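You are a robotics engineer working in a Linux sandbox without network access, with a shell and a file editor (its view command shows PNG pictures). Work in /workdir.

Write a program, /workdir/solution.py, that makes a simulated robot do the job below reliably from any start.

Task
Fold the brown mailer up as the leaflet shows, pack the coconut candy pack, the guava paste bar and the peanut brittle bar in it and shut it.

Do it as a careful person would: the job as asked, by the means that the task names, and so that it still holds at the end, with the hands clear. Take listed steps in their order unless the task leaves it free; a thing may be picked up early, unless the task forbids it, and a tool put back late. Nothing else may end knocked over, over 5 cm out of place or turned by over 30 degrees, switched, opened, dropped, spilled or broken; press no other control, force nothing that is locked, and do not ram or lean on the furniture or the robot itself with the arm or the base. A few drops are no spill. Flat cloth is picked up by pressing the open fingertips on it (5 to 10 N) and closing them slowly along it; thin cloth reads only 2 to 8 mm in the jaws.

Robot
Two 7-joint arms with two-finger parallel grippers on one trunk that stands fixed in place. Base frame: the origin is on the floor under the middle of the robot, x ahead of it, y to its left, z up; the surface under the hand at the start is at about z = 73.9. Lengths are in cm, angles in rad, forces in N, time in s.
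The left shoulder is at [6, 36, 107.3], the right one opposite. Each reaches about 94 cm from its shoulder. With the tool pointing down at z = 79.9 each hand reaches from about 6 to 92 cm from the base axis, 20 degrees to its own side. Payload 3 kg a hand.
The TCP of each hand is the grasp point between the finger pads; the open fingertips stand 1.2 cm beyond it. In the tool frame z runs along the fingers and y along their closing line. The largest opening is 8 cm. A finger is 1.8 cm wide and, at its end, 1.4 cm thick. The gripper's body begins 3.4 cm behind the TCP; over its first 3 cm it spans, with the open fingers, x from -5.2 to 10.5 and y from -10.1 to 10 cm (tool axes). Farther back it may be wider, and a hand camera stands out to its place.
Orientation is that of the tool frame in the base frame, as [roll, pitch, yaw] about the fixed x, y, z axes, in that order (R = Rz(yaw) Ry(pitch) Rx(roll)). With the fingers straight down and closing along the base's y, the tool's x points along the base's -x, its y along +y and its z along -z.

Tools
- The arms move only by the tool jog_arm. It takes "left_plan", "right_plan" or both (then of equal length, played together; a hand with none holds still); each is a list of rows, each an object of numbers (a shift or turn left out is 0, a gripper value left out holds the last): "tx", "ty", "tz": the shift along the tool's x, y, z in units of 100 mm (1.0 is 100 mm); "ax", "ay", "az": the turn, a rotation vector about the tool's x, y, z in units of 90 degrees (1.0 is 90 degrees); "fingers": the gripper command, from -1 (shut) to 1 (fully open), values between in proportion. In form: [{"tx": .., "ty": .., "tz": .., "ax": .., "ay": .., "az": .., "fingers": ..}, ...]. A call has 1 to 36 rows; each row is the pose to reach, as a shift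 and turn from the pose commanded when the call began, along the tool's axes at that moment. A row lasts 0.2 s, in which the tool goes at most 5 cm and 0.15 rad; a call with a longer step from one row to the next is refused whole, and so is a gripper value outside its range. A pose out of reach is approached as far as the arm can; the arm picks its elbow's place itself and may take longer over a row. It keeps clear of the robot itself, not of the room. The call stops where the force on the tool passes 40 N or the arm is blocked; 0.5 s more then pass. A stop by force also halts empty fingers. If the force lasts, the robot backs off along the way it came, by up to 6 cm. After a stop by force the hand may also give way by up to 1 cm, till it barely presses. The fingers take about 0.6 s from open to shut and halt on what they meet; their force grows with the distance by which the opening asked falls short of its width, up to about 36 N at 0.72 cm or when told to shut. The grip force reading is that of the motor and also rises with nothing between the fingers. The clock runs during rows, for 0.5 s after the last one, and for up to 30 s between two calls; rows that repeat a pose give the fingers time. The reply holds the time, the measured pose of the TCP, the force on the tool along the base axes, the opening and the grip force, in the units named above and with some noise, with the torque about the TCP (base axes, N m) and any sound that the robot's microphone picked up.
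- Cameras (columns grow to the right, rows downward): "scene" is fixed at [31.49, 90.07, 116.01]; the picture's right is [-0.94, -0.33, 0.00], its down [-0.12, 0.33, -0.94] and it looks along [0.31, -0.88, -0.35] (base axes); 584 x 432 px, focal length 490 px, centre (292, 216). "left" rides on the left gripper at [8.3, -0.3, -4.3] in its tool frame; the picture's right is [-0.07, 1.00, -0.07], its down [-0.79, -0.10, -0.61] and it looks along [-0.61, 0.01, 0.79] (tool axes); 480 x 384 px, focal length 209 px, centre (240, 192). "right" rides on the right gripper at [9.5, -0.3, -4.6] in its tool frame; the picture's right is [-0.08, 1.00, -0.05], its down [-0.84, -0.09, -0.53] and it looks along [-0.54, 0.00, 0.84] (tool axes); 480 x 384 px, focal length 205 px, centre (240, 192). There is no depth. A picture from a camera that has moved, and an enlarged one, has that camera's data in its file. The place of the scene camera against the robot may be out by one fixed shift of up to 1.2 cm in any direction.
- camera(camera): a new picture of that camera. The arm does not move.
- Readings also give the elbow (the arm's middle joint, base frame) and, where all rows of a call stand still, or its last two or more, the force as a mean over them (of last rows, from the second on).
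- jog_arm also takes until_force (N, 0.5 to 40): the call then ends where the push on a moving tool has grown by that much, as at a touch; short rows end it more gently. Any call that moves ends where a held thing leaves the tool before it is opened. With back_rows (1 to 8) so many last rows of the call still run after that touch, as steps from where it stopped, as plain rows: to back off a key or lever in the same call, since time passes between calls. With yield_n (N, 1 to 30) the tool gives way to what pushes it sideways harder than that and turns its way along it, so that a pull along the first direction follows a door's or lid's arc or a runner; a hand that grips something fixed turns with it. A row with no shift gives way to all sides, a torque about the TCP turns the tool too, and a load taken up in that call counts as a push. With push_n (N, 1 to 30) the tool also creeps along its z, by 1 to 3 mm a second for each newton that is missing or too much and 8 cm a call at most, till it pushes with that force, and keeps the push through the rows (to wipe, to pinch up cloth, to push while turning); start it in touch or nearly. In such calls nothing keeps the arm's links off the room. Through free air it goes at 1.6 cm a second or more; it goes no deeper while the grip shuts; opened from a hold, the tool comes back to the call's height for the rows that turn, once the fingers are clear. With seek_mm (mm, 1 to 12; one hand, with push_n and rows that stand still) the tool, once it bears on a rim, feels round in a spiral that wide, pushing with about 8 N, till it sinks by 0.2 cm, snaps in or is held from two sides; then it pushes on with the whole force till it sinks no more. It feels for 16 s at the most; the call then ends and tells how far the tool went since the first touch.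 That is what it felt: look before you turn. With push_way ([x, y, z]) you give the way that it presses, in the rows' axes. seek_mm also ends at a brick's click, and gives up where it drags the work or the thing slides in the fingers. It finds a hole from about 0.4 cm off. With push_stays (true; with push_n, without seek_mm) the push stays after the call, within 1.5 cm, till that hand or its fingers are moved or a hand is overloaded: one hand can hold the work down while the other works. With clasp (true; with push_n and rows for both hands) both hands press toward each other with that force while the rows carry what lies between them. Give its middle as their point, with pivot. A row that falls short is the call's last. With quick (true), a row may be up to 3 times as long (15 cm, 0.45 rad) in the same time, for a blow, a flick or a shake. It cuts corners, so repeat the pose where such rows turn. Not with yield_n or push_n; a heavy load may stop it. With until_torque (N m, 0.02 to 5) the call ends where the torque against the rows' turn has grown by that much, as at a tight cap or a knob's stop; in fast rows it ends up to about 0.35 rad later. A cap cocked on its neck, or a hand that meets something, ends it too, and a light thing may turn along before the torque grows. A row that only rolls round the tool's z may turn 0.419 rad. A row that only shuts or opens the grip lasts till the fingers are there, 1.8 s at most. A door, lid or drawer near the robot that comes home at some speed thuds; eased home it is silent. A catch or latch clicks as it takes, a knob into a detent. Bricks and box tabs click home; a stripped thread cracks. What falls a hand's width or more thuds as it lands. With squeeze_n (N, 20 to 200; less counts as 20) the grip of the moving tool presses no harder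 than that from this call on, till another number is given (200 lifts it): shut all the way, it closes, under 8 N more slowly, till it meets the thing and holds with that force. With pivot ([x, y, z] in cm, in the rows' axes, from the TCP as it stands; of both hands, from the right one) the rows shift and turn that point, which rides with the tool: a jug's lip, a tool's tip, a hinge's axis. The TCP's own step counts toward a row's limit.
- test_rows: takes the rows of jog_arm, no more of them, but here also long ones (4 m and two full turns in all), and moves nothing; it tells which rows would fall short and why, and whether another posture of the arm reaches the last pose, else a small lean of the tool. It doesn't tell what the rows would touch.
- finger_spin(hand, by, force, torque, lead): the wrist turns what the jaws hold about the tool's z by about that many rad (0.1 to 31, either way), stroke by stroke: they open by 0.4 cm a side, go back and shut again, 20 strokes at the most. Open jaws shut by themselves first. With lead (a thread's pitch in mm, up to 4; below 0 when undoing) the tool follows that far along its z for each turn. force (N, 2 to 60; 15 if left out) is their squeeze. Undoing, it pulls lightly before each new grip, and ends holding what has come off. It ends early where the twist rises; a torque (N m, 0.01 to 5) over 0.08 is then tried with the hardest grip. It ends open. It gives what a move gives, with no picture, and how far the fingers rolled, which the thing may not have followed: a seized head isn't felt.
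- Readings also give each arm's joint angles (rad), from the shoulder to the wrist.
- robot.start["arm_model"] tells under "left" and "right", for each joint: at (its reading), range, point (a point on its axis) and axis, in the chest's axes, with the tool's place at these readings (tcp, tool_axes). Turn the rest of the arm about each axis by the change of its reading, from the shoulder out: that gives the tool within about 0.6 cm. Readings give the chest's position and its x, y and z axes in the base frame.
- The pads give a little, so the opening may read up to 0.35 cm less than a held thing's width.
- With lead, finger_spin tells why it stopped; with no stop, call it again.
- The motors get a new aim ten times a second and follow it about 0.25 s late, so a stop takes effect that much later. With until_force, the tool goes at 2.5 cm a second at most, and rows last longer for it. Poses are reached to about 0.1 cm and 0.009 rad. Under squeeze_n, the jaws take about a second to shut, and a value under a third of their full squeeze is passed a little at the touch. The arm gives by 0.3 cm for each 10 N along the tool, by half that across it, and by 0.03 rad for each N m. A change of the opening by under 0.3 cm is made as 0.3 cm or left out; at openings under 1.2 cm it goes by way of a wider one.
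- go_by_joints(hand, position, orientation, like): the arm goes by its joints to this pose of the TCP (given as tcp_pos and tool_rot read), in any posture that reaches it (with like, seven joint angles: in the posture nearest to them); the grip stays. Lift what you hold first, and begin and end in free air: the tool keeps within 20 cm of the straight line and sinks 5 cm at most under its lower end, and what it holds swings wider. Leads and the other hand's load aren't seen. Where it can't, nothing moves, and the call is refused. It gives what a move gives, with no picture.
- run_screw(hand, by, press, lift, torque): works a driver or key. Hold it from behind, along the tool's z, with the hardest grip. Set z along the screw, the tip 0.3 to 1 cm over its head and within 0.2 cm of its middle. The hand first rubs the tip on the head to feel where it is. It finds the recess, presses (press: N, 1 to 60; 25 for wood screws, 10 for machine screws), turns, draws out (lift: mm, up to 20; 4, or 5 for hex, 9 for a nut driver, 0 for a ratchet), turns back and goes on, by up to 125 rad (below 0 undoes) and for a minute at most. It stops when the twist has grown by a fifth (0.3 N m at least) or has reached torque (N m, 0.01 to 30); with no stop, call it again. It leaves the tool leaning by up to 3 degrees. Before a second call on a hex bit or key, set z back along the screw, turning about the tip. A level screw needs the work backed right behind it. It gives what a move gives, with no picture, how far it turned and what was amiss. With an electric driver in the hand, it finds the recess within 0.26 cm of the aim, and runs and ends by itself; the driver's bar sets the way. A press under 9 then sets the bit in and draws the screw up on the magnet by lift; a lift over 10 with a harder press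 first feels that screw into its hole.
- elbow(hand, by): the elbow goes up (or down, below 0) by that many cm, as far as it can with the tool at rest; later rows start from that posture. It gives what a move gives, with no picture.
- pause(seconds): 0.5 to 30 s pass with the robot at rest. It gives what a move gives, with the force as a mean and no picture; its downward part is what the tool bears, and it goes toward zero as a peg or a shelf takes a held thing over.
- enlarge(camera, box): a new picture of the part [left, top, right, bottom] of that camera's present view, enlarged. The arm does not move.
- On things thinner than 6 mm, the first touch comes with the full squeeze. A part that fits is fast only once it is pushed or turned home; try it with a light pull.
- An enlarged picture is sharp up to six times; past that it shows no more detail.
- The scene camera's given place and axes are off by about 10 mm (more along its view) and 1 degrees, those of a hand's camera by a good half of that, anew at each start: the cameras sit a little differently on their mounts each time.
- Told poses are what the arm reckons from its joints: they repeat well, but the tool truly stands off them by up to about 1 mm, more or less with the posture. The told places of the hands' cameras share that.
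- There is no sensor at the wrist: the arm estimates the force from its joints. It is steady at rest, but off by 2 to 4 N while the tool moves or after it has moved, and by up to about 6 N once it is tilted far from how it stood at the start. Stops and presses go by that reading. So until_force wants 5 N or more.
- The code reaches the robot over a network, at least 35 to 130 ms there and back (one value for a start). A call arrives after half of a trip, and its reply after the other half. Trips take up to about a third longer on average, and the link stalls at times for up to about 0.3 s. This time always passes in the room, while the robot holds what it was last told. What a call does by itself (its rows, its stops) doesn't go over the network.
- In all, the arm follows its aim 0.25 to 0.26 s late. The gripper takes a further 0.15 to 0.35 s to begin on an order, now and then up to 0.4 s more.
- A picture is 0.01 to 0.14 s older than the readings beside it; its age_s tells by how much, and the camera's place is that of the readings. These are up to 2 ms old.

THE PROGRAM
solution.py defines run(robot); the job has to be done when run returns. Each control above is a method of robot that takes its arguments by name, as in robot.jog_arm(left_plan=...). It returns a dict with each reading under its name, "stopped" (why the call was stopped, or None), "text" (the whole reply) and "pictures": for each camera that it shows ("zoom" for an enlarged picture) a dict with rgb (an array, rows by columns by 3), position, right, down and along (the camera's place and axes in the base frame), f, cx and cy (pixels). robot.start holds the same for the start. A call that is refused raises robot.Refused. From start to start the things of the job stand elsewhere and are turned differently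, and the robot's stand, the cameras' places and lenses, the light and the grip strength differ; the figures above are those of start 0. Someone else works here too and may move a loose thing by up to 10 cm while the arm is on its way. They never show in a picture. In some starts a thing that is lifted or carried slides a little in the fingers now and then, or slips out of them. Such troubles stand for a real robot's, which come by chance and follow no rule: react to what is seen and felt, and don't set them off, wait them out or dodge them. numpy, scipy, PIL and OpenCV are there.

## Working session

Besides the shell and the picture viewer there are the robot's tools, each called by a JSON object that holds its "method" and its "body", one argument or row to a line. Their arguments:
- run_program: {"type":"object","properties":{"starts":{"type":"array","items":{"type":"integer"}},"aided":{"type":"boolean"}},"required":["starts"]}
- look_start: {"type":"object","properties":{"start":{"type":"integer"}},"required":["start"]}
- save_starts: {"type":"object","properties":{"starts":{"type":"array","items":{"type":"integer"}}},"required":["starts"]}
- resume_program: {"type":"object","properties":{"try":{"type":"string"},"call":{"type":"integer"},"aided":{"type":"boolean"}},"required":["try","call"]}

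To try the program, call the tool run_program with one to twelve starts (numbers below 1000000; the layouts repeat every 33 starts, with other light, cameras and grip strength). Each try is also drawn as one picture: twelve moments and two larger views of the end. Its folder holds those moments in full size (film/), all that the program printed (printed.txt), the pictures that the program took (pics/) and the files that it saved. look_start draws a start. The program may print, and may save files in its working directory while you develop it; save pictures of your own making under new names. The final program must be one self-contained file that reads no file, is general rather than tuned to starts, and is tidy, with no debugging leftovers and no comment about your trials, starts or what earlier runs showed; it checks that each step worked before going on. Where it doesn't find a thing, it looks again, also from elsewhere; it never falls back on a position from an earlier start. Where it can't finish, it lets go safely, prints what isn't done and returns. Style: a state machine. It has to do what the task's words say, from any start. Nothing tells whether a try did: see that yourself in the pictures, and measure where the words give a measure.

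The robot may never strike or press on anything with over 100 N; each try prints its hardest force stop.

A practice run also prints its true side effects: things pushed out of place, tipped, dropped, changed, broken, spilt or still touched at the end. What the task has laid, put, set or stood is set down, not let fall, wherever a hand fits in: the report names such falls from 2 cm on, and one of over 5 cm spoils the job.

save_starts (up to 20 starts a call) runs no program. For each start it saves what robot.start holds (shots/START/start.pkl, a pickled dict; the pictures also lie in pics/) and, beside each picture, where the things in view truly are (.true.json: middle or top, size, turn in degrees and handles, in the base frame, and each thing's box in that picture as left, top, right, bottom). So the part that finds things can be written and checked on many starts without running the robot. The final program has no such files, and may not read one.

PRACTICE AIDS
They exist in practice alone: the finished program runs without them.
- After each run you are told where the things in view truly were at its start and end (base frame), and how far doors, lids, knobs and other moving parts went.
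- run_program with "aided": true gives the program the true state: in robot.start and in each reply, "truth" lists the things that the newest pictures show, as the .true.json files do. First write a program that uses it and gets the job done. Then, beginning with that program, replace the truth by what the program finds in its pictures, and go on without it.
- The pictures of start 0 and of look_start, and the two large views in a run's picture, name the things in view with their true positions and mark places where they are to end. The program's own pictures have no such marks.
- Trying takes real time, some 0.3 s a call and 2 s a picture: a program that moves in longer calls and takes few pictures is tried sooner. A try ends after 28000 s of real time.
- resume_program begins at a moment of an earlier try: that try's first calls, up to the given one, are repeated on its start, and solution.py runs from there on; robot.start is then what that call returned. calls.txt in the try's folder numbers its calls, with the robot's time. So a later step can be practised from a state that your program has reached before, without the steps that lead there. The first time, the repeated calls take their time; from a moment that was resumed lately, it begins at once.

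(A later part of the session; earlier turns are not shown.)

```bash
cd /workdir && sed -n 1,440p src/f_job.py
```

```text
# ---------------------------------------------------------------- the job

LID_LENGTH = 10.97
POSE_DOUBT = {"x": 0.5, "y": 0.5, "yaw": 2}
STATIONS = ((22, 60, 108, facing(180, nod=15)), (18, 48, 106, facing(90)), (31, 42, 119, facing(0, nod=-22)))
OUTER_STATIONS = ((38, 52, 116, facing(0, nod=-10)), (50, 40, 118, facing(0, nod=-22)))
PARTS = ("back wall", "left ears", "right ears", "left wall", "right wall", *SWEETS,
         "left wing", "right wing", "lid")
SWING = (0, 1, 2, 4, 7, 13, 22, 34, 46, 58, 70, 80, 90, 100, 110, 120, 130, 135)
TRIES = 4


def lid_frame(lid):
    """On the lid's crease of the formed tray, with z along the lid."""
    return pose([0, BACK_CREASE, 7.65], rot(X, lid))


def tuck_frame(lid, tuck):
    return lid_frame(lid) @ pose([0, 0, LID_LENGTH], rot(X, tuck))


class Job:
    """Each state is a method that does one step, checks it and returns the next state.

    A state whose check fails raises Trouble. The hands then get clear and the step is tried again.
    """

    def __init__(self, robot):
        self.robot, self.arms = robot, Arms(robot)
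        self.tones, self.mounts, self.survey_views = {}, {}, []
        self.mailer, self.sweets, self.table = None, {}, None
        self.work = self.edge = self.path = None
        self.first = self.holder = self.hold = self.presser = None
        self.pending = self.last_look = self.last_grip = None
        self.done, self.failures = set(), Counter()

    def run(self):
        state = self.survey
        while state:
            try:
                state = state()
            except (Trouble, self.robot.Refused) as trouble:
                print(f"{state.__name__}: {trouble}")
                state = self.after_failure(state)
        undone = [part for part in PARTS if part not in self.done]
        print(f"Not done: {', '.join(undone)}." if undone else "The mailer is packed and shut.")

    def after_failure(self, state):
        if state in (self.give_up, self.get_clear):
            return None
        self.failures[state.__name__] += 1
        if self.failures[state.__name__] >= TRIES:
            return self.give_up
        if state in (self.survey, self.feel_table, self.plan_slide):
            self.pending = self.survey
        elif state in (self.park_sweet, self.slide_blank, self.lift_front):
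            self.pending = self.plan_slide
        elif state not in (self.recover, self.take_front):
            self.pending = state
        return self.recover

    def finish(self, part):
        self.done.add(part)
        self.failures.clear()

    def formed(self):
        """Whether a side wall holds the front and back walls upright."""
        return bool(self.done & {"left wall", "right wall"})

    def lies_at(self, place):
        return len(places_between(self.mailer, place)) <= 2

    # -- poses

    def at(self, hand, point, axes, spot=(0, 0, 0), on=np.eye(4)):
        """A tool pose in the mailer's frame, or in a frame 'on' it."""
        return frame_of(self.mailer) @ mirrored(hand, on @ tool_at(point, axes, spot))

    def overhead(self, hand, aside, ahead, z, axes):
        return pose([0, 0, 0], rot(Z, -90)) @ mirrored(hand, tool_at([aside, ahead, z], axes))

    def ready(self, hand):
        """Beside and above the mailer, with the camera on it."""
        return self.at(hand, [18, -3, 21], facing(60))

    def aside(self, hand):
        return self.at(hand, [28, -3, 24], facing(60))

    def on_front(self, hand, angle, length=4.6):
        """Round the front wall, 'length' from its crease, when it stands at that angle."""
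        c, s = cos_sin(angle)
        return self.at(hand, [GRIP_X, FRONT_CREASE - length * c, CARD / 2 + length * s], facing(90, nod=90 - angle))

    def under_front(self, hand, angle, nod, opening, depth=2.4, gap=0.0):
        """With the outer finger's pad against the front wall's free edge."""
        c, s = cos_sin(angle)
        return self.at(hand, [GRIP_X, FRONT_CREASE - WALL * c - gap, WALL * s], facing(90, nod=nod),
                       (0, opening / 2, -depth))

    def on_rim(self, hand, above=0):
        """Where a hand holds the upright front wall, leaning out of the other's way."""
        return self.at(hand, [6.8, FRONT_CREASE, 5.1], facing(90, 15), (0, 0, above))

    def on_wall(self, hand, x, z, opening, lean=0, nod=0):
        """Astride a side wall, with the outer fingertip at x and z."""
        return self.at(hand, [x, -1, z], facing(0, lean, nod), (0, -opening / 2, 0))

    def swung(self, tool, crease, angle):
        """A tool pose turned about the front or the back crease of the base."""
        frame = frame_of(self.mailer)
        return frame @ hinge(crease * Y + CARD / 2 * Z, X, angle) @ np.linalg.inv(frame) @ tool

    def carried(self, angle):
        """Where the holding hand is when it has swung the base up round the back crease."""
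        c, s = cos_sin(angle)
        return pose(frame_of(self.mailer)[:3, :3] @ [0, 11.35 * (1 - c), 11.4 * s]) @ self.hold

    def side_of(self, sweet):
        return "left" if sweet["y"] > self.mailer["y"] else "right"

    # -- looking

    def view(self, hand):
        self.arms.take_bearings(hand)
        view = View(self.arms.picture(hand), hand, self.tones[hand]).corrected(self.mounts[hand])
        view.ignore_floor(self.table)
        return view

    def rise(self):
        """Both empty hands straight up, over everything on the table."""
        self.arms.move({hand: [raised(tool, max(0, 106 - tool[2, 3]))] for hand, tool in self.arms.aim.items()},
                       step=4.5)
        for hand in HANDS:
            self.arms.unwind(hand, 114)

    def go_overhead(self, station, hands=HANDS):
        self.arms.move({hand: self.arms.route(hand, self.overhead(hand, *station)) for hand in hands}, 8, step=4.5)

    def track(self, views, *folds):
        """Brings the mailer's place and the angles of the named creases up to date."""
        doubt = {**POSE_DOUBT, **{fold: 5 for fold in folds}}
        mailer = dict(self.mailer)
        for _ in range(3):
            for fold in folds:
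                mailer = folded(mailer, fold, fold_angle(views[0], mailer, fold))
            fit = fit_outline(mailer_shape, mailer, doubt, views)
            if fit.matched > 25 and fit.share > 0.4:
                self.mailer = fit.state
                return
            mailer = search_mailer(views, {**self.mailer, **{key: mailer[key] for key in POSE_DOUBT}})
        raise Trouble("the mailer is not to be seen where it was")

    def look(self, hand, *folds):
        """Looks at the mailer from the hand's ready pose, unless nothing has moved since it last did."""
        reading, view = self.last_look or (None, None)
        if reading is not self.arms.reading or view.hand != hand:
            self.arms.go(hand, self.ready(hand), 8)
            view = self.view(hand)
            self.last_look = self.arms.reading, view
        self.track([view], *folds)
        return view

    def expect(self, fold, low, high):
        if not low <= self.mailer[fold] <= high:
            raise Trouble(f"the {fold} stands at {self.mailer[fold]:.0f} degrees")

    # -- holding

    def pinch(self, hand, what):
        """Shuts the jaws gently on a single sheet of card."""
        self.arms.set_jaws(hand, *np.linspace(self.arms.opening(hand), 1.3, 7)[1:])
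        self.arms.set_jaws(hand, 0)
        if not self.arms.pinches(hand):
            raise Trouble(f"the {hand} hand has missed the {what}")
        self.arms.held[hand] = what

    def let_go(self, hand, opening):
        self.arms.held.pop(hand, None)
        if self.holder == hand:
            self.holder = None
        self.arms.set_jaws(hand, opening, squeeze_n=200)

    def withdraw(self, hand):
        """Empties the hand and draws it back along its fingers, then up, as far as it gets."""
        if self.arms.held.get(hand) in SWEETS and self.arms.carries(hand):
            height = self.table.z + 16 - self.arms.aim[hand][2, 3]
            self.arms.lift(hand, height, step=1)
            self.arms.approach(hand, self.arms.route(hand, raised(self.last_grip, 14)) + [self.last_grip])
        self.let_go(hand, np.clip(self.arms.opening(hand) + 1.5, 3, 8))
        back, clear = self.arms.aim[hand] @ pose(-6 * Z), self.mailer["z"] + 22
        if self.arms.aim[hand][2, 3] < clear + 1:
            with contextlib.suppress(Trouble):
                self.arms.go(hand, [back, raised(back, max(0, clear - back[2, 3]))], step=[0.8, 1.5])

    def press_flat(self, hand, point, axes, opening):
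        """Holds a flat panel down on the table."""
        self.arms.go(hand, [self.at(hand, [*point, z], axes, CAMERA_SIDE) for z in (4, 1.2, -0.3)], opening,
                     step=[3, 0.7, 0.25])

    def stand_front_up(self, hand):
        self.arms.go(hand, [self.on_front(hand, angle, 5) for angle in (67, 78, 90)])
        self.mailer["front"] = 90
        self.holder, self.hold = hand, self.arms.aim[hand]

    def set_down(self):
        self.arms.touch_down(self.holder)
        self.hold = self.arms.aim[self.holder]

    def lower_base(self, lowest=0):
        """The holding hand swings the base back down from wherever it has got to."""
        way = [self.carried(angle) for angle in SWING[::-1] if angle >= lowest]
        nearest = np.argmin([distance(tool, self.arms.aim[self.holder])[0] for tool in way])
        self.arms.go(self.holder, way[nearest:])

    def draw_to(self, place, *beside):
        """Draws the mailer over the table by its front wall; a hand 'beside' it goes along."""
        back = np.linalg.inv(frame_of(self.mailer))
        places = places_between(self.mailer, place)[1:]
        self.arms.move({hand: [frame_of(each) @ back @ self.arms.aim[hand] for each in places]
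                        for hand in (self.holder, *beside)}, step=1)
        self.mailer, self.hold = places[-1], self.arms.aim[self.holder]

    def pinch_rim(self, hand):
        self.arms.approach(hand, [self.at(hand, [16, -7, 15], facing(75)), self.on_rim(hand, 4), self.on_rim(hand)], 3)
        self.pinch(hand, "front wall")
        self.holder, self.hold = hand, self.arms.aim[hand]

    def free(self, hand):
        """Frees this hand by giving the front wall to the other."""
        if self.holder == hand:
            self.look(OTHER[hand])
            self.pinch_rim(OTHER[hand])
            self.let_go(hand, 3)
            self.arms.go(hand, [self.on_rim(hand, 5), self.at(hand, [18, -7, 15], facing(75))], step=[1.5, 3])
        if not self.arms.pinches(self.holder):
            raise Trouble("the front wall is no longer held")

    def stand_back(self):
        """Leaves the mailer standing by itself."""
        if self.holder:
            self.first = self.holder
            self.let_go(self.first, 3)
            self.arms.go(self.first, [self.on_rim(self.first, 5), self.aside(self.first)], step=[1.5, 3])

    def on_wall_top(self, x, z, lean=55):
        return self.at(self.presser, [x, -3, z], facing(90, lean), CAMERA_SIDE)

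    def steady(self):
        """The nearer hand bears on a side wall, lest a push on the lid slide the mailer off. Gives the free hand."""
        if not self.presser:
            self.stand_back()
            self.presser = "left" if self.mailer["y"] > 0 else "right"
            self.look(self.presser, "lid")
            self.arms.approach(self.presser, [self.on_wall_top(*place) for place in ((18, 14, 35), (13, 10), (9.55, 8.4))],
                               1.5)
            self.arms.touch_down(self.presser)
            self.arms.lift(self.presser, -0.35, step=0.15)
        return OTHER[self.presser]

    def hand_for(self, part):
        """The hand on a side where that part is still to do, made free to work."""
        hand = self.holder if f"{OTHER[self.holder]} {part}" in self.done else OTHER[self.holder]
        self.free(hand)
        return hand

    def locate(self, hand, name):
        """Looks for a sweet from where the hand is, then from farther off. Tells how far it has moved."""
        expected = self.sweets[name]
        seen = find_sweets([self.view(hand)], self.mailer, [name], expected)
        for station in (STATIONS[-1], *OUTER_STATIONS, STATIONS[1]):
            if seen:
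                break
            self.arms.lift(hand, max(0, 106 - self.arms.aim[hand][2, 3]))
            self.go_overhead(station, [hand])
            seen = find_sweets([self.view(hand)], self.mailer, [name])
        if not seen:
            raise Trouble(f"the {name} is not to be seen")
        self.sweets.update(seen)
        return np.hypot(seen[name]["x"] - expected["x"], seen[name]["y"] - expected["y"])

    def grip_frame(self, hand, name, shift=0.0):
        others = [state for other, state in self.sweets.items() if other != name]
        return self.table.sweet_grip(hand, self.sweets[name], others, shift)

    def pick(self, hand, name, shift=0.0, lean=0):
        """Takes a sweet by its long sides and lifts it clear of the others."""
        def above(z, lean=0):
            return self.grip_frame(hand, name, shift)[0] @ tool_at([0, 0, z], facing(90, lean))

        for _ in range(TRIES):
            self.arms.go(hand, self.arms.route(hand, above(24)), 8, step=4.5)
            if self.locate(hand, name) > 4 or self.formed() and self.make_room(hand, above(0)):
                continue
            self.arms.go(hand, above(11))
            if self.locate(hand, name) < 1.2:
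                break
        else:
            raise Trouble(f"the {name} does not keep its place")
        width, grip = self.sweets[name]["width"], above(0.5, lean)
        self.arms.go(hand, raised(grip, 3), min(8, width + 2.4), step=1.5)
        self.arms.go(hand, grip, step=0.5, until_force=12)
        if name == COCONUT:
            self.arms.set_jaws(hand, *np.linspace(width, width - 2.1, 4))
        else:
            self.arms.set_jaws(hand, 0, squeeze_n=20)
        if not self.arms.carries(hand):
            raise Trouble(f"the {name} is not between the fingers")
        self.arms.held[hand], self.last_grip = name, grip
        self.arms.lift(hand, 3.5, step=1)

    def make_room(self, hand, tool):
        """Draws the tray aside if the hand would meet it at that pose. Tells whether it had to."""
        away = Grid.away_from(Grid.drawn([apply(tool, HAND_OUTLINE)[:, :2]]))
        for shift in range(0, 19, 3):
            place = {**self.mailer, "y": self.mailer["y"] + shift * SIDE[hand]}
            if away[Grid.drawn(footprint(mailer_shape(place)))].min() > (2 if shift else 0.5):
                break
        if shift:
            self.arms.go(hand, self.arms.route(hand, self.aside(hand)))
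            self.pinch_rim(OTHER[hand])
            self.draw_to(place)
            self.stand_back()
        return shift > 0

    def release(self, hand, name):
        self.let_go(hand, min(self.sweets[name]["width"] + 0.7, 6.2))

    # -- states: after a failure

    def recover(self):
        """Gets the working hand clear, and the holding hand back to its place."""
        self.last_look = self.presser = None
        if self.mailer is None:
            return self.pending
        if self.holder and not self.arms.pinches(self.holder):
            self.holder = None
        for hand in HANDS:
            if hand != self.holder:
                self.withdraw(hand)
                self.arms.unwind(hand, 114)
        if self.pending in (self.survey, self.plan_slide):
            return self.pending
        self.arms.move({hand: self.arms.route(hand, self.aside(hand)) for hand in HANDS if hand != self.holder})
        if self.pending in (self.pack_sweet, self.lower_lid, self.tuck_in):
            return self.pending
        if self.holder is None:
            return self.take_front
        self.lower_base()
        return self.pending

    def give_up(self):
        """Lets go of everything, with the mailer standing on the table."""
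        if self.holder:
            self.withdraw(OTHER[self.holder])
            self.lower_base()
        for hand in HANDS if self.mailer else ():
            self.withdraw(hand)
        return None

    # -- states: getting ready

    def survey(self):
        """Finds the blank, and by its known outline how the hand cameras really sit."""
        self.rise()
        pictures = []
        for station in STATIONS + (OUTER_STATIONS if self.failures else ()):
            self.go_overhead(station)
            pictures += [(self.arms.picture(hand), hand) for hand in HANDS]
        views = [View(*picture) for picture in pictures]
        self.mailer = find_blank(views, 74.0)
        self.tones = {hand: card_tone([v for v in views if v.hand == hand], self.mailer) for hand in HANDS}
        self.survey_views = [View(picture, hand, self.tones[hand]) for picture, hand in pictures]
        self.calibrate({"z": 1.5})
        return self.feel_table

    def calibrate(self, also):
        mounts = {(hand, i): doubt for hand in HANDS for i, doubt in enumerate(MOUNT_DOUBT)}
        fit = fit_outline(mailer_shape, self.mailer, {"x": 3, "y": 3, "yaw": 5, **mounts, **also},
                          self.survey_views, (16, 12, 8, 5, 3, 3))
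        if fit.share < 0.6:
            raise Trouble("the pictures do not agree on where the mailer lies")
        self.mounts = {hand: mount_of(fit.state, hand) for hand in HANDS}
        self.mailer = {key: fit.state[key] for key in PIVOT}
        views = [view.corrected(self.mounts[view.hand]) for view in self.survey_views]
        self.sweets = find_sweets(views, self.mailer, SWEETS)
        if len(self.sweets) < len(SWEETS):
            raise Trouble("not all the sweets are to be seen")
        self.table = Table(views, self.mailer, self.sweets)

    def feel_table(self):
        """Measures the table's height with the fingertips of both hands."""
        things = [mailer_shape(self.mailer), *map(sweet_shape, self.sweets.values())]
        bare = ((Grid.away_from(Grid.drawn(footprint(sum(things, [])))) > 4)
                & (self.table.inside > 4) & (self.table.room > 13))
        heights = []
        for hand in HANDS:
            spots = Grid.POINTS[bare & (reach_of(hand, Grid.POINTS) > 33) & (Grid.POINTS[..., 1] * SIDE[hand] < 0)]
            spot = spots[np.linalg.norm(spots - [46, -18 * SIDE[hand]], axis=1).argmin()]
            touch = tool_at([*spot, self.mailer["z"]], facing(90 + easy_yaw(hand, spot)))
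            self.arms.approach(hand, self.arms.route(hand, raised(touch, 28)) + [raised(touch, 4), raised(touch, 0.9)], 0)
            self.arms.touch_down(hand)
            heights.append(self.arms.aim[hand][2, 3] - TIP + 0.01)
            self.arms.lift(hand, 30, step=4.5)
        if np.ptp(heights) > 0.22:
            raise Trouble("the hands do not agree on the table's height")
        self.mailer["z"] = np.mean(heights)
        self.calibrate({})
        self.work = self.table.work_place()
        self.first, self.edge = self.table.edge_place(self.work)
        return self.plan_slide

    def plan_slide(self):
        """Looks at the table afresh and decides what to move next."""
        self.rise()
        self.go_overhead(STATIONS[-1])
        views = [self.view(hand) for hand in HANDS]
        self.mailer = find_blank(views, self.table.z)
        self.track(views)
        self.sweets.update(find_sweets(views, self.mailer, SWEETS))
        self.path = self.table.slide_path(self.mailer, self.edge)
        return self.park_sweet if self.in_the_way() else self.slide_blank

    def in_the_way(self):
        away = Grid.away_from(room_needed(self.path, self.work))
        return [name for name, sweet in self.sweets.items()
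                if away[Grid.drawn(footprint(sweet_shape(sweet)))].min() < 1]

    def park_sweet(self):
        """Sets a sweet down out of the mailer's way, or first one that hems it in."""
        blocking = self.in_the_way()
        name = max(SWEETS, key=lambda name: (self.grip_frame(self.side_of(self.sweets[name]), name)[1] > 0.4,
                                             name in blocking))
        hand, others = self.side_of(self.sweets[name]), [self.sweets[other] for other in SWEETS if other != name]
        spot = self.table.parking_place(hand, self.sweets[name], others, room_needed(self.path, self.work))
        self.pick(hand, name)
        yaw = easy_yaw(hand, spot) + np.clip(twist_of(hand, self.last_grip), -90, 90)
        place = tool_at([*spot, self.table.z + 0.55], facing(90 + yaw))
        self.arms.go(hand, self.arms.route(hand, raised(place, 3.5)), step=2)
        self.arms.go(hand, place, step=0.5)
        self.release(hand, name)
```

```bash
cd /workdir && sed -n 440,880p src/f_job.py
```

```text
        self.release(hand, name)
        self.arms.lift(hand, 6)
        self.sweets[name].update(x=spot[0], y=spot[1], yaw=yaw)
        return self.plan_slide

    def slide_blank(self):
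        """Slides the blank toward the table's edge with a fingertip in two of its inner corners."""
        count, grips = self.table.stroke(self.path)
        if count < 2:
            raise Trouble("the hands have no room to slide the mailer")

        def tools(places, gap, *heights):
            return {hand: [frame_of(place) @ corner_tool(*grips[hand], gap, z) for place in places for z in heights]
                    for hand in HANDS}

        above = tools([self.mailer], 0.5, 29, 9)
        self.arms.move({hand: self.arms.route(hand, high) + [low] for hand, (high, low) in above.items()}, 0, step=4.5)
        self.track([self.view(hand) for hand in HANDS])
        if not self.lies_at(self.path[0]):
            raise Trouble("the mailer has been moved")
        self.arms.move(tools([self.mailer], 0.5, 2.5), step=1.5)
        self.arms.move(tools([self.mailer], 0.5, 0.08), step=0.4, until_force=12)
        self.arms.move(tools([self.mailer] + self.path[1:count], 0, 0.08), step=1.2)
        self.mailer = dict(self.path[count - 1])
        self.arms.move(tools([self.mailer], 0.4, 0.1, 6))
        return self.lift_front if count == len(self.path) else self.plan_slide

    # -- states: the tray

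    def lift_front(self):
        """Lifts the jutting front wall from below and stands it up."""
        hand, other = self.first, OTHER[self.first]
        self.rise()
        self.go_overhead(STATIONS[1])
        self.track([self.view(each) for each in HANDS])
        opening, press = 6.5, facing(90, 18)
        jut = -self.table.depth(apply(frame_of(self.mailer), [GRIP_X * SIDE[hand], FRONT_CREASE - WALL, 0]))
        if jut < OVERHANG - 0.9 or not self.lies_at(self.edge):
            raise Trouble("the mailer does not lie at the table's edge")
        start = self.under_front(hand, 0, 16, opening, 2.0, gap=1.2)
        self.arms.move({hand: self.arms.route(hand, raised(start, 6)),
                        other: self.arms.route(other, self.at(other, [7, 4, 8], press))}, opening, step=4.5)
        self.press_flat(other, [6, 4], press, 7)
        self.arms.go(hand, [start] + [self.under_front(hand, angle, nod, opening, depth) for angle, nod, depth in (
            (0, 16, 2.0), (6, 22, 2.0), (12, 27, 2.1), (24, 33, 2.4))] + [self.on_front(hand, 55)], step=0.8)
        self.pinch(hand, "front wall")
        self.arms.go(other, [raised(self.arms.aim[other], 3), self.at(other, [10, 4, 10], press)])
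        self.stand_front_up(hand)
        return self.draw_to_work

    def draw_to_work(self):
        """Brings the mailer to where both arms have room for it."""
        other = OTHER[self.holder]
        self.draw_to(self.work, other)
        self.set_down()
        self.look(other)
        if not self.arms.pinches(self.holder) or not self.lies_at(self.work):
            raise Trouble("the mailer has not come along")
        return self.fold_back

    def fold_back(self):
        """Holds the lid down and swings the base over it, which creases the back wall."""
        hand, other = self.holder, OTHER[self.holder]
        self.look(other, "back")
        if self.mailer["back"] > 48:
            return self.crease_back
        axes, corner = facing(180, 12, -15), (FINGER_HALF_WIDTH, FINGER_THICKNESS, 0)
        height = 18 * np.tan(np.radians(self.mailer["back"]))
        self.arms.go(other, [self.at(other, [12, 14, 7 + height], facing(135))]
                     + [self.at(other, [8, 20, z], axes, corner) for z in (4 + height, 1.2, -0.4)], 0,
                     step=[3, 3, 0.7, 0.25])
        with contextlib.suppress(Trouble):
            self.arms.go(hand, [self.carried(angle) for angle in SWING[4:]])
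        if not self.arms.pinches(hand):
            raise Trouble("the front wall has slipped out of the fingers")
        self.arms.wait(5)
        self.mailer["back"] = 60
        self.lower_base(80)
        self.arms.go(other, [raised(self.arms.aim[other], 4), self.at(other, [19, 16, 12], facing(150)),
                             self.at(other, [30, 12, 20], facing(120)), self.at(other, [32, 3, 24], facing(90))])
        self.lower_base()
        self.look(other, "back")
        self.expect("back", 48, 100)
        return self.crease_back

    def crease_back(self):
        """Bends the back wall far over the base, so that it springs back to upright."""
        hand, other = self.holder, OTHER[self.holder]
        self.look(other, "back")
        self.arms.go(other, self.at(other, [22, 0, 14], facing(90, 15)), 6)
        self.press_flat(other, [22, 0], facing(90, 15), 6)
        self.arms.go(hand, [self.swung(self.hold, FRONT_CREASE, angle) for angle in (12, 23, 35)])
        self.let_go(hand, 4)
        self.mailer["front"] = 48
        self.arms.go(hand, [self.on_front(hand, 55, 8.5), self.at(hand, [GRIP_X, -8, 11], facing(90)),
                            self.at(hand, [18, -3, 19], facing(90))])

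        def behind(angle, length=6.7):
            c, s = cos_sin(angle)
            point = [2, BACK_CREASE + length * c + CARD / 2 * s, CARD / 2 + length * s - CARD / 2 * c]
            return self.at(hand, point, facing(180, nod=-np.interp(angle, [125, 145], [12, 0])), BLIND_SIDE)

        over, rest = [(105, 22.5), (118, 22), (129, 21), (130, 15), (130, 8)], min(self.mailer["back"], 75)
        self.arms.go(hand, [self.at(hand, [21, 10, 28], facing(140)), behind(rest, 29.5),
                            behind(rest - 5, 27), behind(rest - 4, 23)], 0)
        self.arms.go(hand, [behind(*place) for place in [(75, 22.5), (90, 22.5), *over, (130, 6.7)]], step=1.2)
        self.arms.go(hand, [behind(angle) for angle in range(139, 164, 6)], step=0.15)
        self.arms.wait(5 + 5 * self.failures["crease_back"])
        self.mailer.update({"back": 93, "left back ear": -37, "right back ear": -37})
        self.arms.go(hand, [behind(150), behind(135)] + [behind(*place) for place in [*over[::-1], (85, 23)]], step=1.5)
        self.arms.go(hand, [behind(85, 29), self.at(hand, [20, 3, 29], facing(120))])
        self.look(hand, "back", "front")
        self.expect("back", 85, 110)
        self.finish("back wall")
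        self.first, self.pending = hand, self.fold_ears
        return self.take_front

    def take_front(self):
        """Takes hold of the front wall where it has sprung back to."""
        hand, other = self.first, OTHER[self.first]
        self.look(hand, *(() if self.formed() else ("back", "front")), "lid")
        if self.mailer["front"] > 75:
            self.pinch_rim(hand)
            if not self.lies_at(self.work):
                self.draw_to(self.work, other)
            return self.pending
        start = self.under_front(hand, 30, 30, 5.4, gap=1)
        self.arms.approach(hand, [self.at(hand, [GRIP_X, -9, 13], facing(90)), raised(start, 5), start], 5.4)
        self.arms.go(hand, self.on_front(hand, 55), step=1)
        self.pinch(hand, "front wall")
        self.arms.go(other, [raised(self.arms.aim[other], 3), self.at(other, [24, -4, 14], facing(60))], 4)
        self.stand_front_up(hand)
        self.set_down()
        self.free(hand)
        return self.pending

    def fold_ears(self):
        """Folds the two ears of one side square to their walls."""
        hand = self.hand_for("ears")
        front, back = f"{hand} front ear", f"{hand} back ear"
        self.look(hand, "back", front, back)
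        for ear, fold in ((front, self.fold_front_ear), (back, self.fold_back_ear)):
            if self.mailer[ear] < 77:
                fold(hand, 5 + 5 * self.failures["fold_ears"])
                self.mailer[ear] = 87
        self.look(hand, "back", front, back)
        self.expect(front, 77, 125)
        self.expect(back, 77, 125)
        self.finish(f"{hand} ears")
        return self.fold_wall if f"{OTHER[hand]} ears" in self.done else self.fold_ears

    def fold_front_ear(self, hand, seconds):
        """Sweeps the ear round with the shut fingers, far enough to spring back square."""
        def beside(angle, z=5.1, gap=0.0):
            c, s = cos_sin(angle)
            across, along = np.abs(cos_sin(angle + 25))
            gap += CARD / 2 + FINGER_HALF_WIDTH * across + FINGER_THICKNESS * along
            return self.at(hand, [9.49 + 3.3 * c + gap * s, FRONT_CREASE + 3.3 * s - gap * c, z], facing(-25))

        self.arms.approach(hand, [beside(0, 9, 1.2), beside(0, gap=1.2)], 0)
        self.arms.go(hand, [beside(angle) for angle in range(0, 151, 10)])
        self.arms.wait(seconds)
        self.arms.go(hand, [beside(angle) for angle in range(135, 59, -15)] + [beside(60, 12)])

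    def fold_back_ear(self, hand, seconds):
        """Pushes the ear in from the side and squeezes it against the back wall."""
        opening, axes = 4.6, facing(-90, 75, 15)

        def pushing(angle, length, z):
            c, s = cos_sin(angle)
            point = [9.69 + length * c + CARD / 2 * s, BACK_CREASE - length * s + CARD / 2 * c, z]
            return self.at(hand, point, axes, (0, -opening / 2 - 1.4 * (angle <= 90), 0))

        def astride(x, width):
            return self.at(hand, [x, 6.15, 5.6], axes, (0, width / 2, 0))

        self.arms.go(hand, [self.at(hand, [24, 0, 14], facing(-25)), self.at(hand, [24, 5, 10], facing(-60, 35)),
                            self.at(hand, [20, 14, 7], axes), self.at(hand, [16, 14, 5], axes)], opening)
        self.arms.go(hand, [pushing(*place) for place in ((-60, 5.3, 4), (-42, 4.3, 4), (-20, 4, 4), (0, 3.8, 4),
                                                          (25, 4.4, 4), (45, 4.6, 4.2))], step=1.2)
        self.arms.go(hand, [pushing(*place) for place in ((60, 4.5, 4.6), (75, 4.3, 5.0), (90, 4.1, 5.2), (105, 2.6, 5.4),
                                                          (120, 2.6, 5.4), (135, 2.7, 5.3))]
                     + [astride(6.7, opening)], step=0.6)
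        for width in (3.4, 2.2):
            self.arms.go(hand, astride(6.7, width), width, step=0.2)
        self.arms.wait(seconds)
        self.arms.go(hand, astride(6.7, 3.4), 3.4, step=0.2)
        self.arms.go(hand, [astride(9, 3.4), astride(16, 3.4), self.at(hand, [22, 2, 8], axes),
                            self.at(hand, [24, -3, 15], facing(-25))], step=[0.8, 1.5, 2, 3])

    def fold_wall(self):
        """Rolls one side wall over its ears and locks it in the base."""
        hand = self.hand_for("wall")
        wall = f"{hand} wall"
        self.look(hand, "back", wall)
        if self.mailer[wall] < 38:
            self.raise_wall(hand)
        else:
            self.bring_wall_back(hand, self.mailer[wall])
        self.roll_wall(hand)
        self.seat_wall(hand)
        self.mailer = {**folded(self.mailer, wall, 90), f"{hand} front ear": 90, f"{hand} back ear": 90}
        self.look(hand, "back", wall)
        self.expect(wall, 80, 100)
        self.mailer = {**folded(self.mailer, wall, 90), "front": 90}
        self.finish(wall)
        return self.tip_lid_back if f"{OTHER[hand]} wall" in self.done else self.fold_wall

    def raise_wall(self, hand):
        """Tips the mailer so that a fingertip gets under the side wall, and leads the wall up and over."""
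        def tipped(angle):
            return self.swung(raised(self.hold, 0.2), BACK_CREASE, -angle)

        def under(x, z):
            return self.at(hand, [x, -3.6, z], facing(-90, 45), CAMERA_SIDE)

        def over(x, z, lean):
            return self.at(hand, [x, -1, z], facing(0, lean, -4), (0, FINGER_THICKNESS, 0))

        self.arms.approach(hand, [self.at(hand, [24, -3, 15], facing(-25)), under(27, 9), under(27, 4), under(27, 1.8)], 0)
        self.arms.go(self.holder, [tipped(angle) for angle in (5, 12, 19, 26)], step=1)
        self.arms.go(hand, under(23.5, 1.8), step=1)
        self.arms.move({self.holder: [tipped(angle) for angle in (19, 12, 5, 2)] + [self.hold],
                        hand: [under(23.3, 3.2), under(23.1, 3.7), under(22.9, 4.2), under(22.8, 4.5)]},
                       step=[1, 1, 1, 1, 0.15])
        self.arms.go(hand, [under(21, 7.5), under(18.8, 9.8)] + [over(*place) for place in (
            (18, 10, 50), (14, 10.4, 50), (9.8, 10.6, 45), (7.2, 10.2, 25), (5.2, 8.8, 5))], step=1)
        for width in (2, 4, 5.6):
            self.arms.go(hand, self.on_wall(hand, 5.6 + width, 8.6, width), width)

    def bring_wall_back(self, hand, rest):
        """Stands up a side wall that has sprung half open again."""
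        def astride(angle, length=6.5, gap=1.3):
            c, s = cos_sin(angle)
            return self.on_wall(hand, 9.82 + length * c + gap * s, length * s - gap * c, 6.6, min(45, 105 - angle), -5)

        self.arms.approach(hand, [self.at(hand, [20, -2, 17], facing(0)), astride(rest, 12), astride(rest)], 6.6)
        self.arms.go(hand, [astride(angle, gap=0.4) for angle in np.linspace(rest, 90, 6)], step=0.8)

    def roll_wall(self, hand):
        """Squeezes the inner wall against the outer one, then rocks and bears down till its tabs click."""
        self.arms.go(hand, [self.on_wall(hand, x, z, 5.6) for x, z in ((10.8, 6.8), (10.3, 5), (10.3, 3.8))], step=0.6)
        for width in (4, 2.8, 2, 1.4):
            self.arms.go(hand, self.on_wall(hand, 10, 3.8, max(width, 1.9), -3), width)
        clicks = self.arms.clicks
        self.arms.set_jaws(hand, 0)
        for z in (3.8, 3.3, 3, 2.8):
            if self.arms.clicks < clicks + 2:
                with contextlib.suppress(Trouble):
                    self.arms.go(hand, [self.on_wall(hand, 9.97, z, 1, lean) for lean in (12, -4, 0)], step=0.2, turn=0.03)
        thickness = self.arms.opening(hand)
        self.arms.set_jaws(hand, 3)
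        if not 0.7 < thickness < 1.2:
            raise Trouble(f"the {hand} side wall did not close round its ears")

    def seat_wall(self, hand):
        """Presses the wall's top home with the palm."""
        self.arms.go(hand, [self.at(hand, [9.5, -1, z], facing(0)) for z in (3.8, 2.3)], step=0.15)
        self.arms.wait(1)
        self.arms.go(hand, [self.at(hand, [9.5, -1, 10], facing(0)), self.at(hand, [13, -4, 15], facing(10))])

    # -- states: packing and shutting

    def tip_lid_back(self):
        """Bends the lid back out of the way by its tuck flap, creasing the flap as well."""
        hand = OTHER[self.holder]
        self.look(hand, "back", "lid")
        start = max(0, self.mailer["lid"] / -88)

        def on_tuck(share, length=5):
            return self.at(hand, [4, 0, length], facing(90), on=tuck_frame(-88 * share, 108 * share))

        self.arms.approach(hand, [self.at(hand, [14, -3, 29], facing(70)), on_tuck(start, 9), on_tuck(start)])
        self.pinch(hand, "tuck flap")
        self.arms.go(hand, [on_tuck(share, 5.1) for share in np.linspace(start, 1, 13)], step=1)
        self.arms.wait(4)
        self.arms.go(hand, [on_tuck(share, 5.1) for share in (0.85, 0.7, 0.56)], step=1.5)
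        self.let_go(hand, 5)
        self.arms.go(hand, on_tuck(0.56, 11))
        self.mailer.update(back=90, lid=-50, tuck=60)
        self.look(hand, "lid")
        self.expect("lid", -80, -38)
        return self.pack_sweet

    def pack_sweet(self):
        """Lays the next sweet in the tray."""
        name = next(name for name in SWEETS if name not in self.done)
        hand = self.side_of(self.sweets[name])
        self.stand_back()
        self.arms.go(OTHER[hand], self.aside(OTHER[hand]), 8)
        if not in_tray(self.look(hand, "lid"), self.mailer, name):
            self.lay_in(hand, name)
            if not in_tray(self.look(hand, "lid"), self.mailer, name):
                raise Trouble(f"the {name} is not in the tray")
        self.finish(name)
        del self.sweets[name]
        self.pending = self.fold_wing
        return self.pack_sweet if self.sweets else self.take_front

    def lay_in(self, hand, name):
        """The palm meets the rim early, so the lower sweets go in aslant, with one end down."""
        shift, lean, depth = {COCONUT: (1.8, 12, 3.4), GUAVA: (1.5, 4, 3.4), PEANUT: (1.5, 0, 4.3)}[name]
        self.pick(hand, name, shift, lean)
        self.track([self.view(OTHER[hand])])

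        def over(x, y, z, lean=0):
            return self.at(hand, [x, y, z], facing(90, lean))

        x, y, _ = mirrored(hand, np.linalg.inv(frame_of(self.mailer)) @ self.last_grip)[:3, 3]
        if x < 27 and y > 10:
            self.arms.go(hand, pose((27 - x) * SIDE[hand] * frame_of(self.mailer)[:3, 0]) @ self.arms.aim[hand], step=2)
        self.arms.go(hand, self.arms.route(hand, over(27, 0, 4.5, lean))
                     + [over(21, -2, 12), over(10, -2, 12), over(2.3, 0, 11)], step=2)
        self.arms.go(hand, over(2.3, 0, depth), step=0.5)
        self.release(hand, name)
        self.arms.go(hand, [over(2.3, 0, 9), over(6, -2, 17)], step=[1, 3])

    def fold_wing(self):
        """Swings a wing in by a pinch, then squeezes it against the lid."""
        hand = self.hand_for("wing")
        wing = f"{hand} wing"
        self.look(hand, "lid", wing)
        opening, axes, lid, rest = 5, facing(90, 68), lid_frame(self.mailer["lid"]), self.mailer[wing]

        def pinching(angle, length=4.6):
            return self.at(hand, [length, 0, 6.2], facing(90, 55), on=lid @ pose(8.7 * X, rot(Z, -angle)))

        def pushing(angle, length):
            c, s = cos_sin(angle)
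            point = [9 + length * c + CARD / 2 * s, -length * s + CARD / 2 * c, 6.4]
            return self.at(hand, point, axes, (0, opening / 2 + 1.4 * (angle <= 90), 0), lid)

        def astride(x, width):
            return self.at(hand, [x, 0.4, 6.4], axes, (0, -width / 2, 0), lid)

        self.arms.go(hand, self.at(hand, [22, -1, 17], facing(60)), opening)
        if rest < 45:
            self.arms.approach(hand, [pinching(rest, 9), pinching(rest)])
            self.pinch(hand, "wing")
            self.arms.go(hand, [pinching(angle) for angle in np.linspace(rest, 105, 8)])
            self.arms.wait(3)
            self.arms.go(hand, [pinching(angle) for angle in (90, 75, 60)])
            self.let_go(hand, opening)
        self.arms.go(hand, [pinching(60, 8.5), pushing(50, 11), pushing(35, 9), pushing(35, 5.5)])
        self.arms.go(hand, [pushing(*place) for place in ((50, 5.5), (70, 5.4), (90, 5.1), (105, 3.5), (120, 3.4),
                                                          (135, 3.5))] + [astride(5.6, opening)], step=0.7)
        for width in (3.6, 2.4, 1.3):
            self.arms.go(hand, astride(5.6, width), width, step=0.2)
        self.arms.wait(5 + 5 * self.failures["fold_wing"])
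        self.arms.go(hand, astride(5.6, 3.4), 3.4, step=0.2)
        self.arms.go(hand, [astride(9, 3.4), astride(16, 3.4), self.at(hand, [22, -3, 17], facing(60))],
                     step=[0.8, 2.5, 3])
        self.mailer[wing] = 97
        self.look(hand, "lid", wing)
        self.expect(wing, 86, 130)
        self.finish(wing)
        return self.lower_lid if f"{OTHER[hand]} wing" in self.done else self.fold_wing

    def lower_lid(self):
        """Bends the lid forward till it stays over the tray with its wings inside."""
        hand = self.steady()
        self.look(hand, "lid")

        def behind(lid, nod, length):
            length, back = (11.1, 11.1 - length) if lid <= nod else (length, 0)
            return self.at(hand, apply(lid_frame(lid), [4.5, CARD / 2, length]), facing(180, nod=nod),
                           (-FINGER_HALF_WIDTH, 0, -back))

        self.arms.go(hand, [self.at(hand, [20, 8, 23], facing(120)), self.at(hand, [14, 16, 24], facing(170, nod=-15)),
                            self.at(hand, [4.5, 17, 22], facing(180, nod=-20)),
                            pose(2 * frame_of(self.mailer)[:3, 1]) @ behind(-50, -20, 9.8)], 4)
        self.arms.go(hand, [behind(*place) for place in (
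            (-35, -20, 9.6), (-20, -20, 9.3), (-5, -20, 8.9), (15, -15, 8.4), (35, -10, 7.9), (60, -5, 7.5))], step=0.7)
        self.arms.wait(4 + 4 * self.failures["lower_lid"])
        self.mailer.update(lid=22, tuck=60)
        self.arms.go(hand, [behind(35, -10, 7.6), behind(10, -20, 7.6), self.at(hand, [6, 12, 18], facing(180, nod=-20)),
                            self.at(hand, [19, 10, 22], facing(130))])
        self.look(hand, "lid")
        self.expect("lid", 5, 60)
        return self.tuck_in

    def tuck_in(self):
        """Astride the lid's front crease, squeezes the flap under and leads it down behind the front wall."""
        hand, span = self.steady(), 4.3
        self.look(hand, "lid")
        if self.mailer["lid"] > 45:
            self.raise_lid(hand)

        def on_lid(lid):
            return apply(lid_frame(lid), [1, CARD / 2, LID_LENGTH - span])

        def astride(lid, tuck, above=0):
            on_tuck = apply(tuck_frame(lid, tuck), [1, CARD / 2, span])
            across = on_lid(lid) - on_tuck
            axes = facing(90, nod=np.degrees(np.arctan2(across[2], across[1])))
            return self.at(hand, on_tuck + across / 2 + 0.18 * Y, axes, (0, 0, above)), np.linalg.norm(across)

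        rest = self.mailer["lid"]
        self.arms.approach(hand, [self.at(hand, [12, 0, 25], facing(80, nod=-20)), astride(rest, 62, 4)[0],
                                  astride(rest, 62)[0]], 7.9)
        for share, tuck in ((0.3, 74), (0.45, 87), (0.6, 100), (0.8, 111), (1, 119)):
            self.arms.go(hand, *astride(rest + share * (43 - rest), tuck), step=0.3)
        self.arms.go(hand, [astride(*place)[0] for place in ((48, 119), (53, 119), (57, 117), (61, 115))], step=0.3)
        for lid, nod, width in ((63, 22, 5.8), (68, 15, 6.6), (78, 10, 6.6), (86, 8, 6.6), (92.5, 8, 6.6)):
            self.arms.go(hand, self.at(hand, on_lid(lid), facing(90, nod=nod), (0, -width / 2, 0)), width, step=0.3)
            if lid == 63:
                self.arms.go(self.presser, [self.on_wall_top(12, 10), self.on_wall_top(16, 14)], step=[0.6, 3])
        self.arms.wait(6)
        self.arms.lift(hand, 10)
        self.mailer.update(lid=90, tuck=90)
        self.look(hand, "lid", "tuck")
        self.expect("lid", 82, 100)
        self.finish("lid")
        return self.get_clear

    def raise_lid(self, hand):
        """Lifts a lid that hangs too low for its flap to clear the front wall."""
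        def under(lid, x=6.3, gap=2.0):
            return self.at(hand, apply(tuck_frame(lid, 48), [x, -gap, 4]), facing(90, 68))

        low = self.mailer["lid"]
        self.arms.approach(hand, [under(low, 15, 2.8), under(low, gap=2.8)], 0)
        self.arms.go(hand, [under(lid) for lid in np.linspace(low, 3, 6)], step=0.8)
        self.arms.wait(4)
        self.arms.go(hand, [under(20), under(40), under(40, 15)], step=1.5)
        self.mailer.update(lid=22, tuck=55)
        self.look(hand, "lid")
        self.expect("lid", 0, 45)

    def get_clear(self):
        self.rise()


def run(robot):
    Job(robot).run()
```

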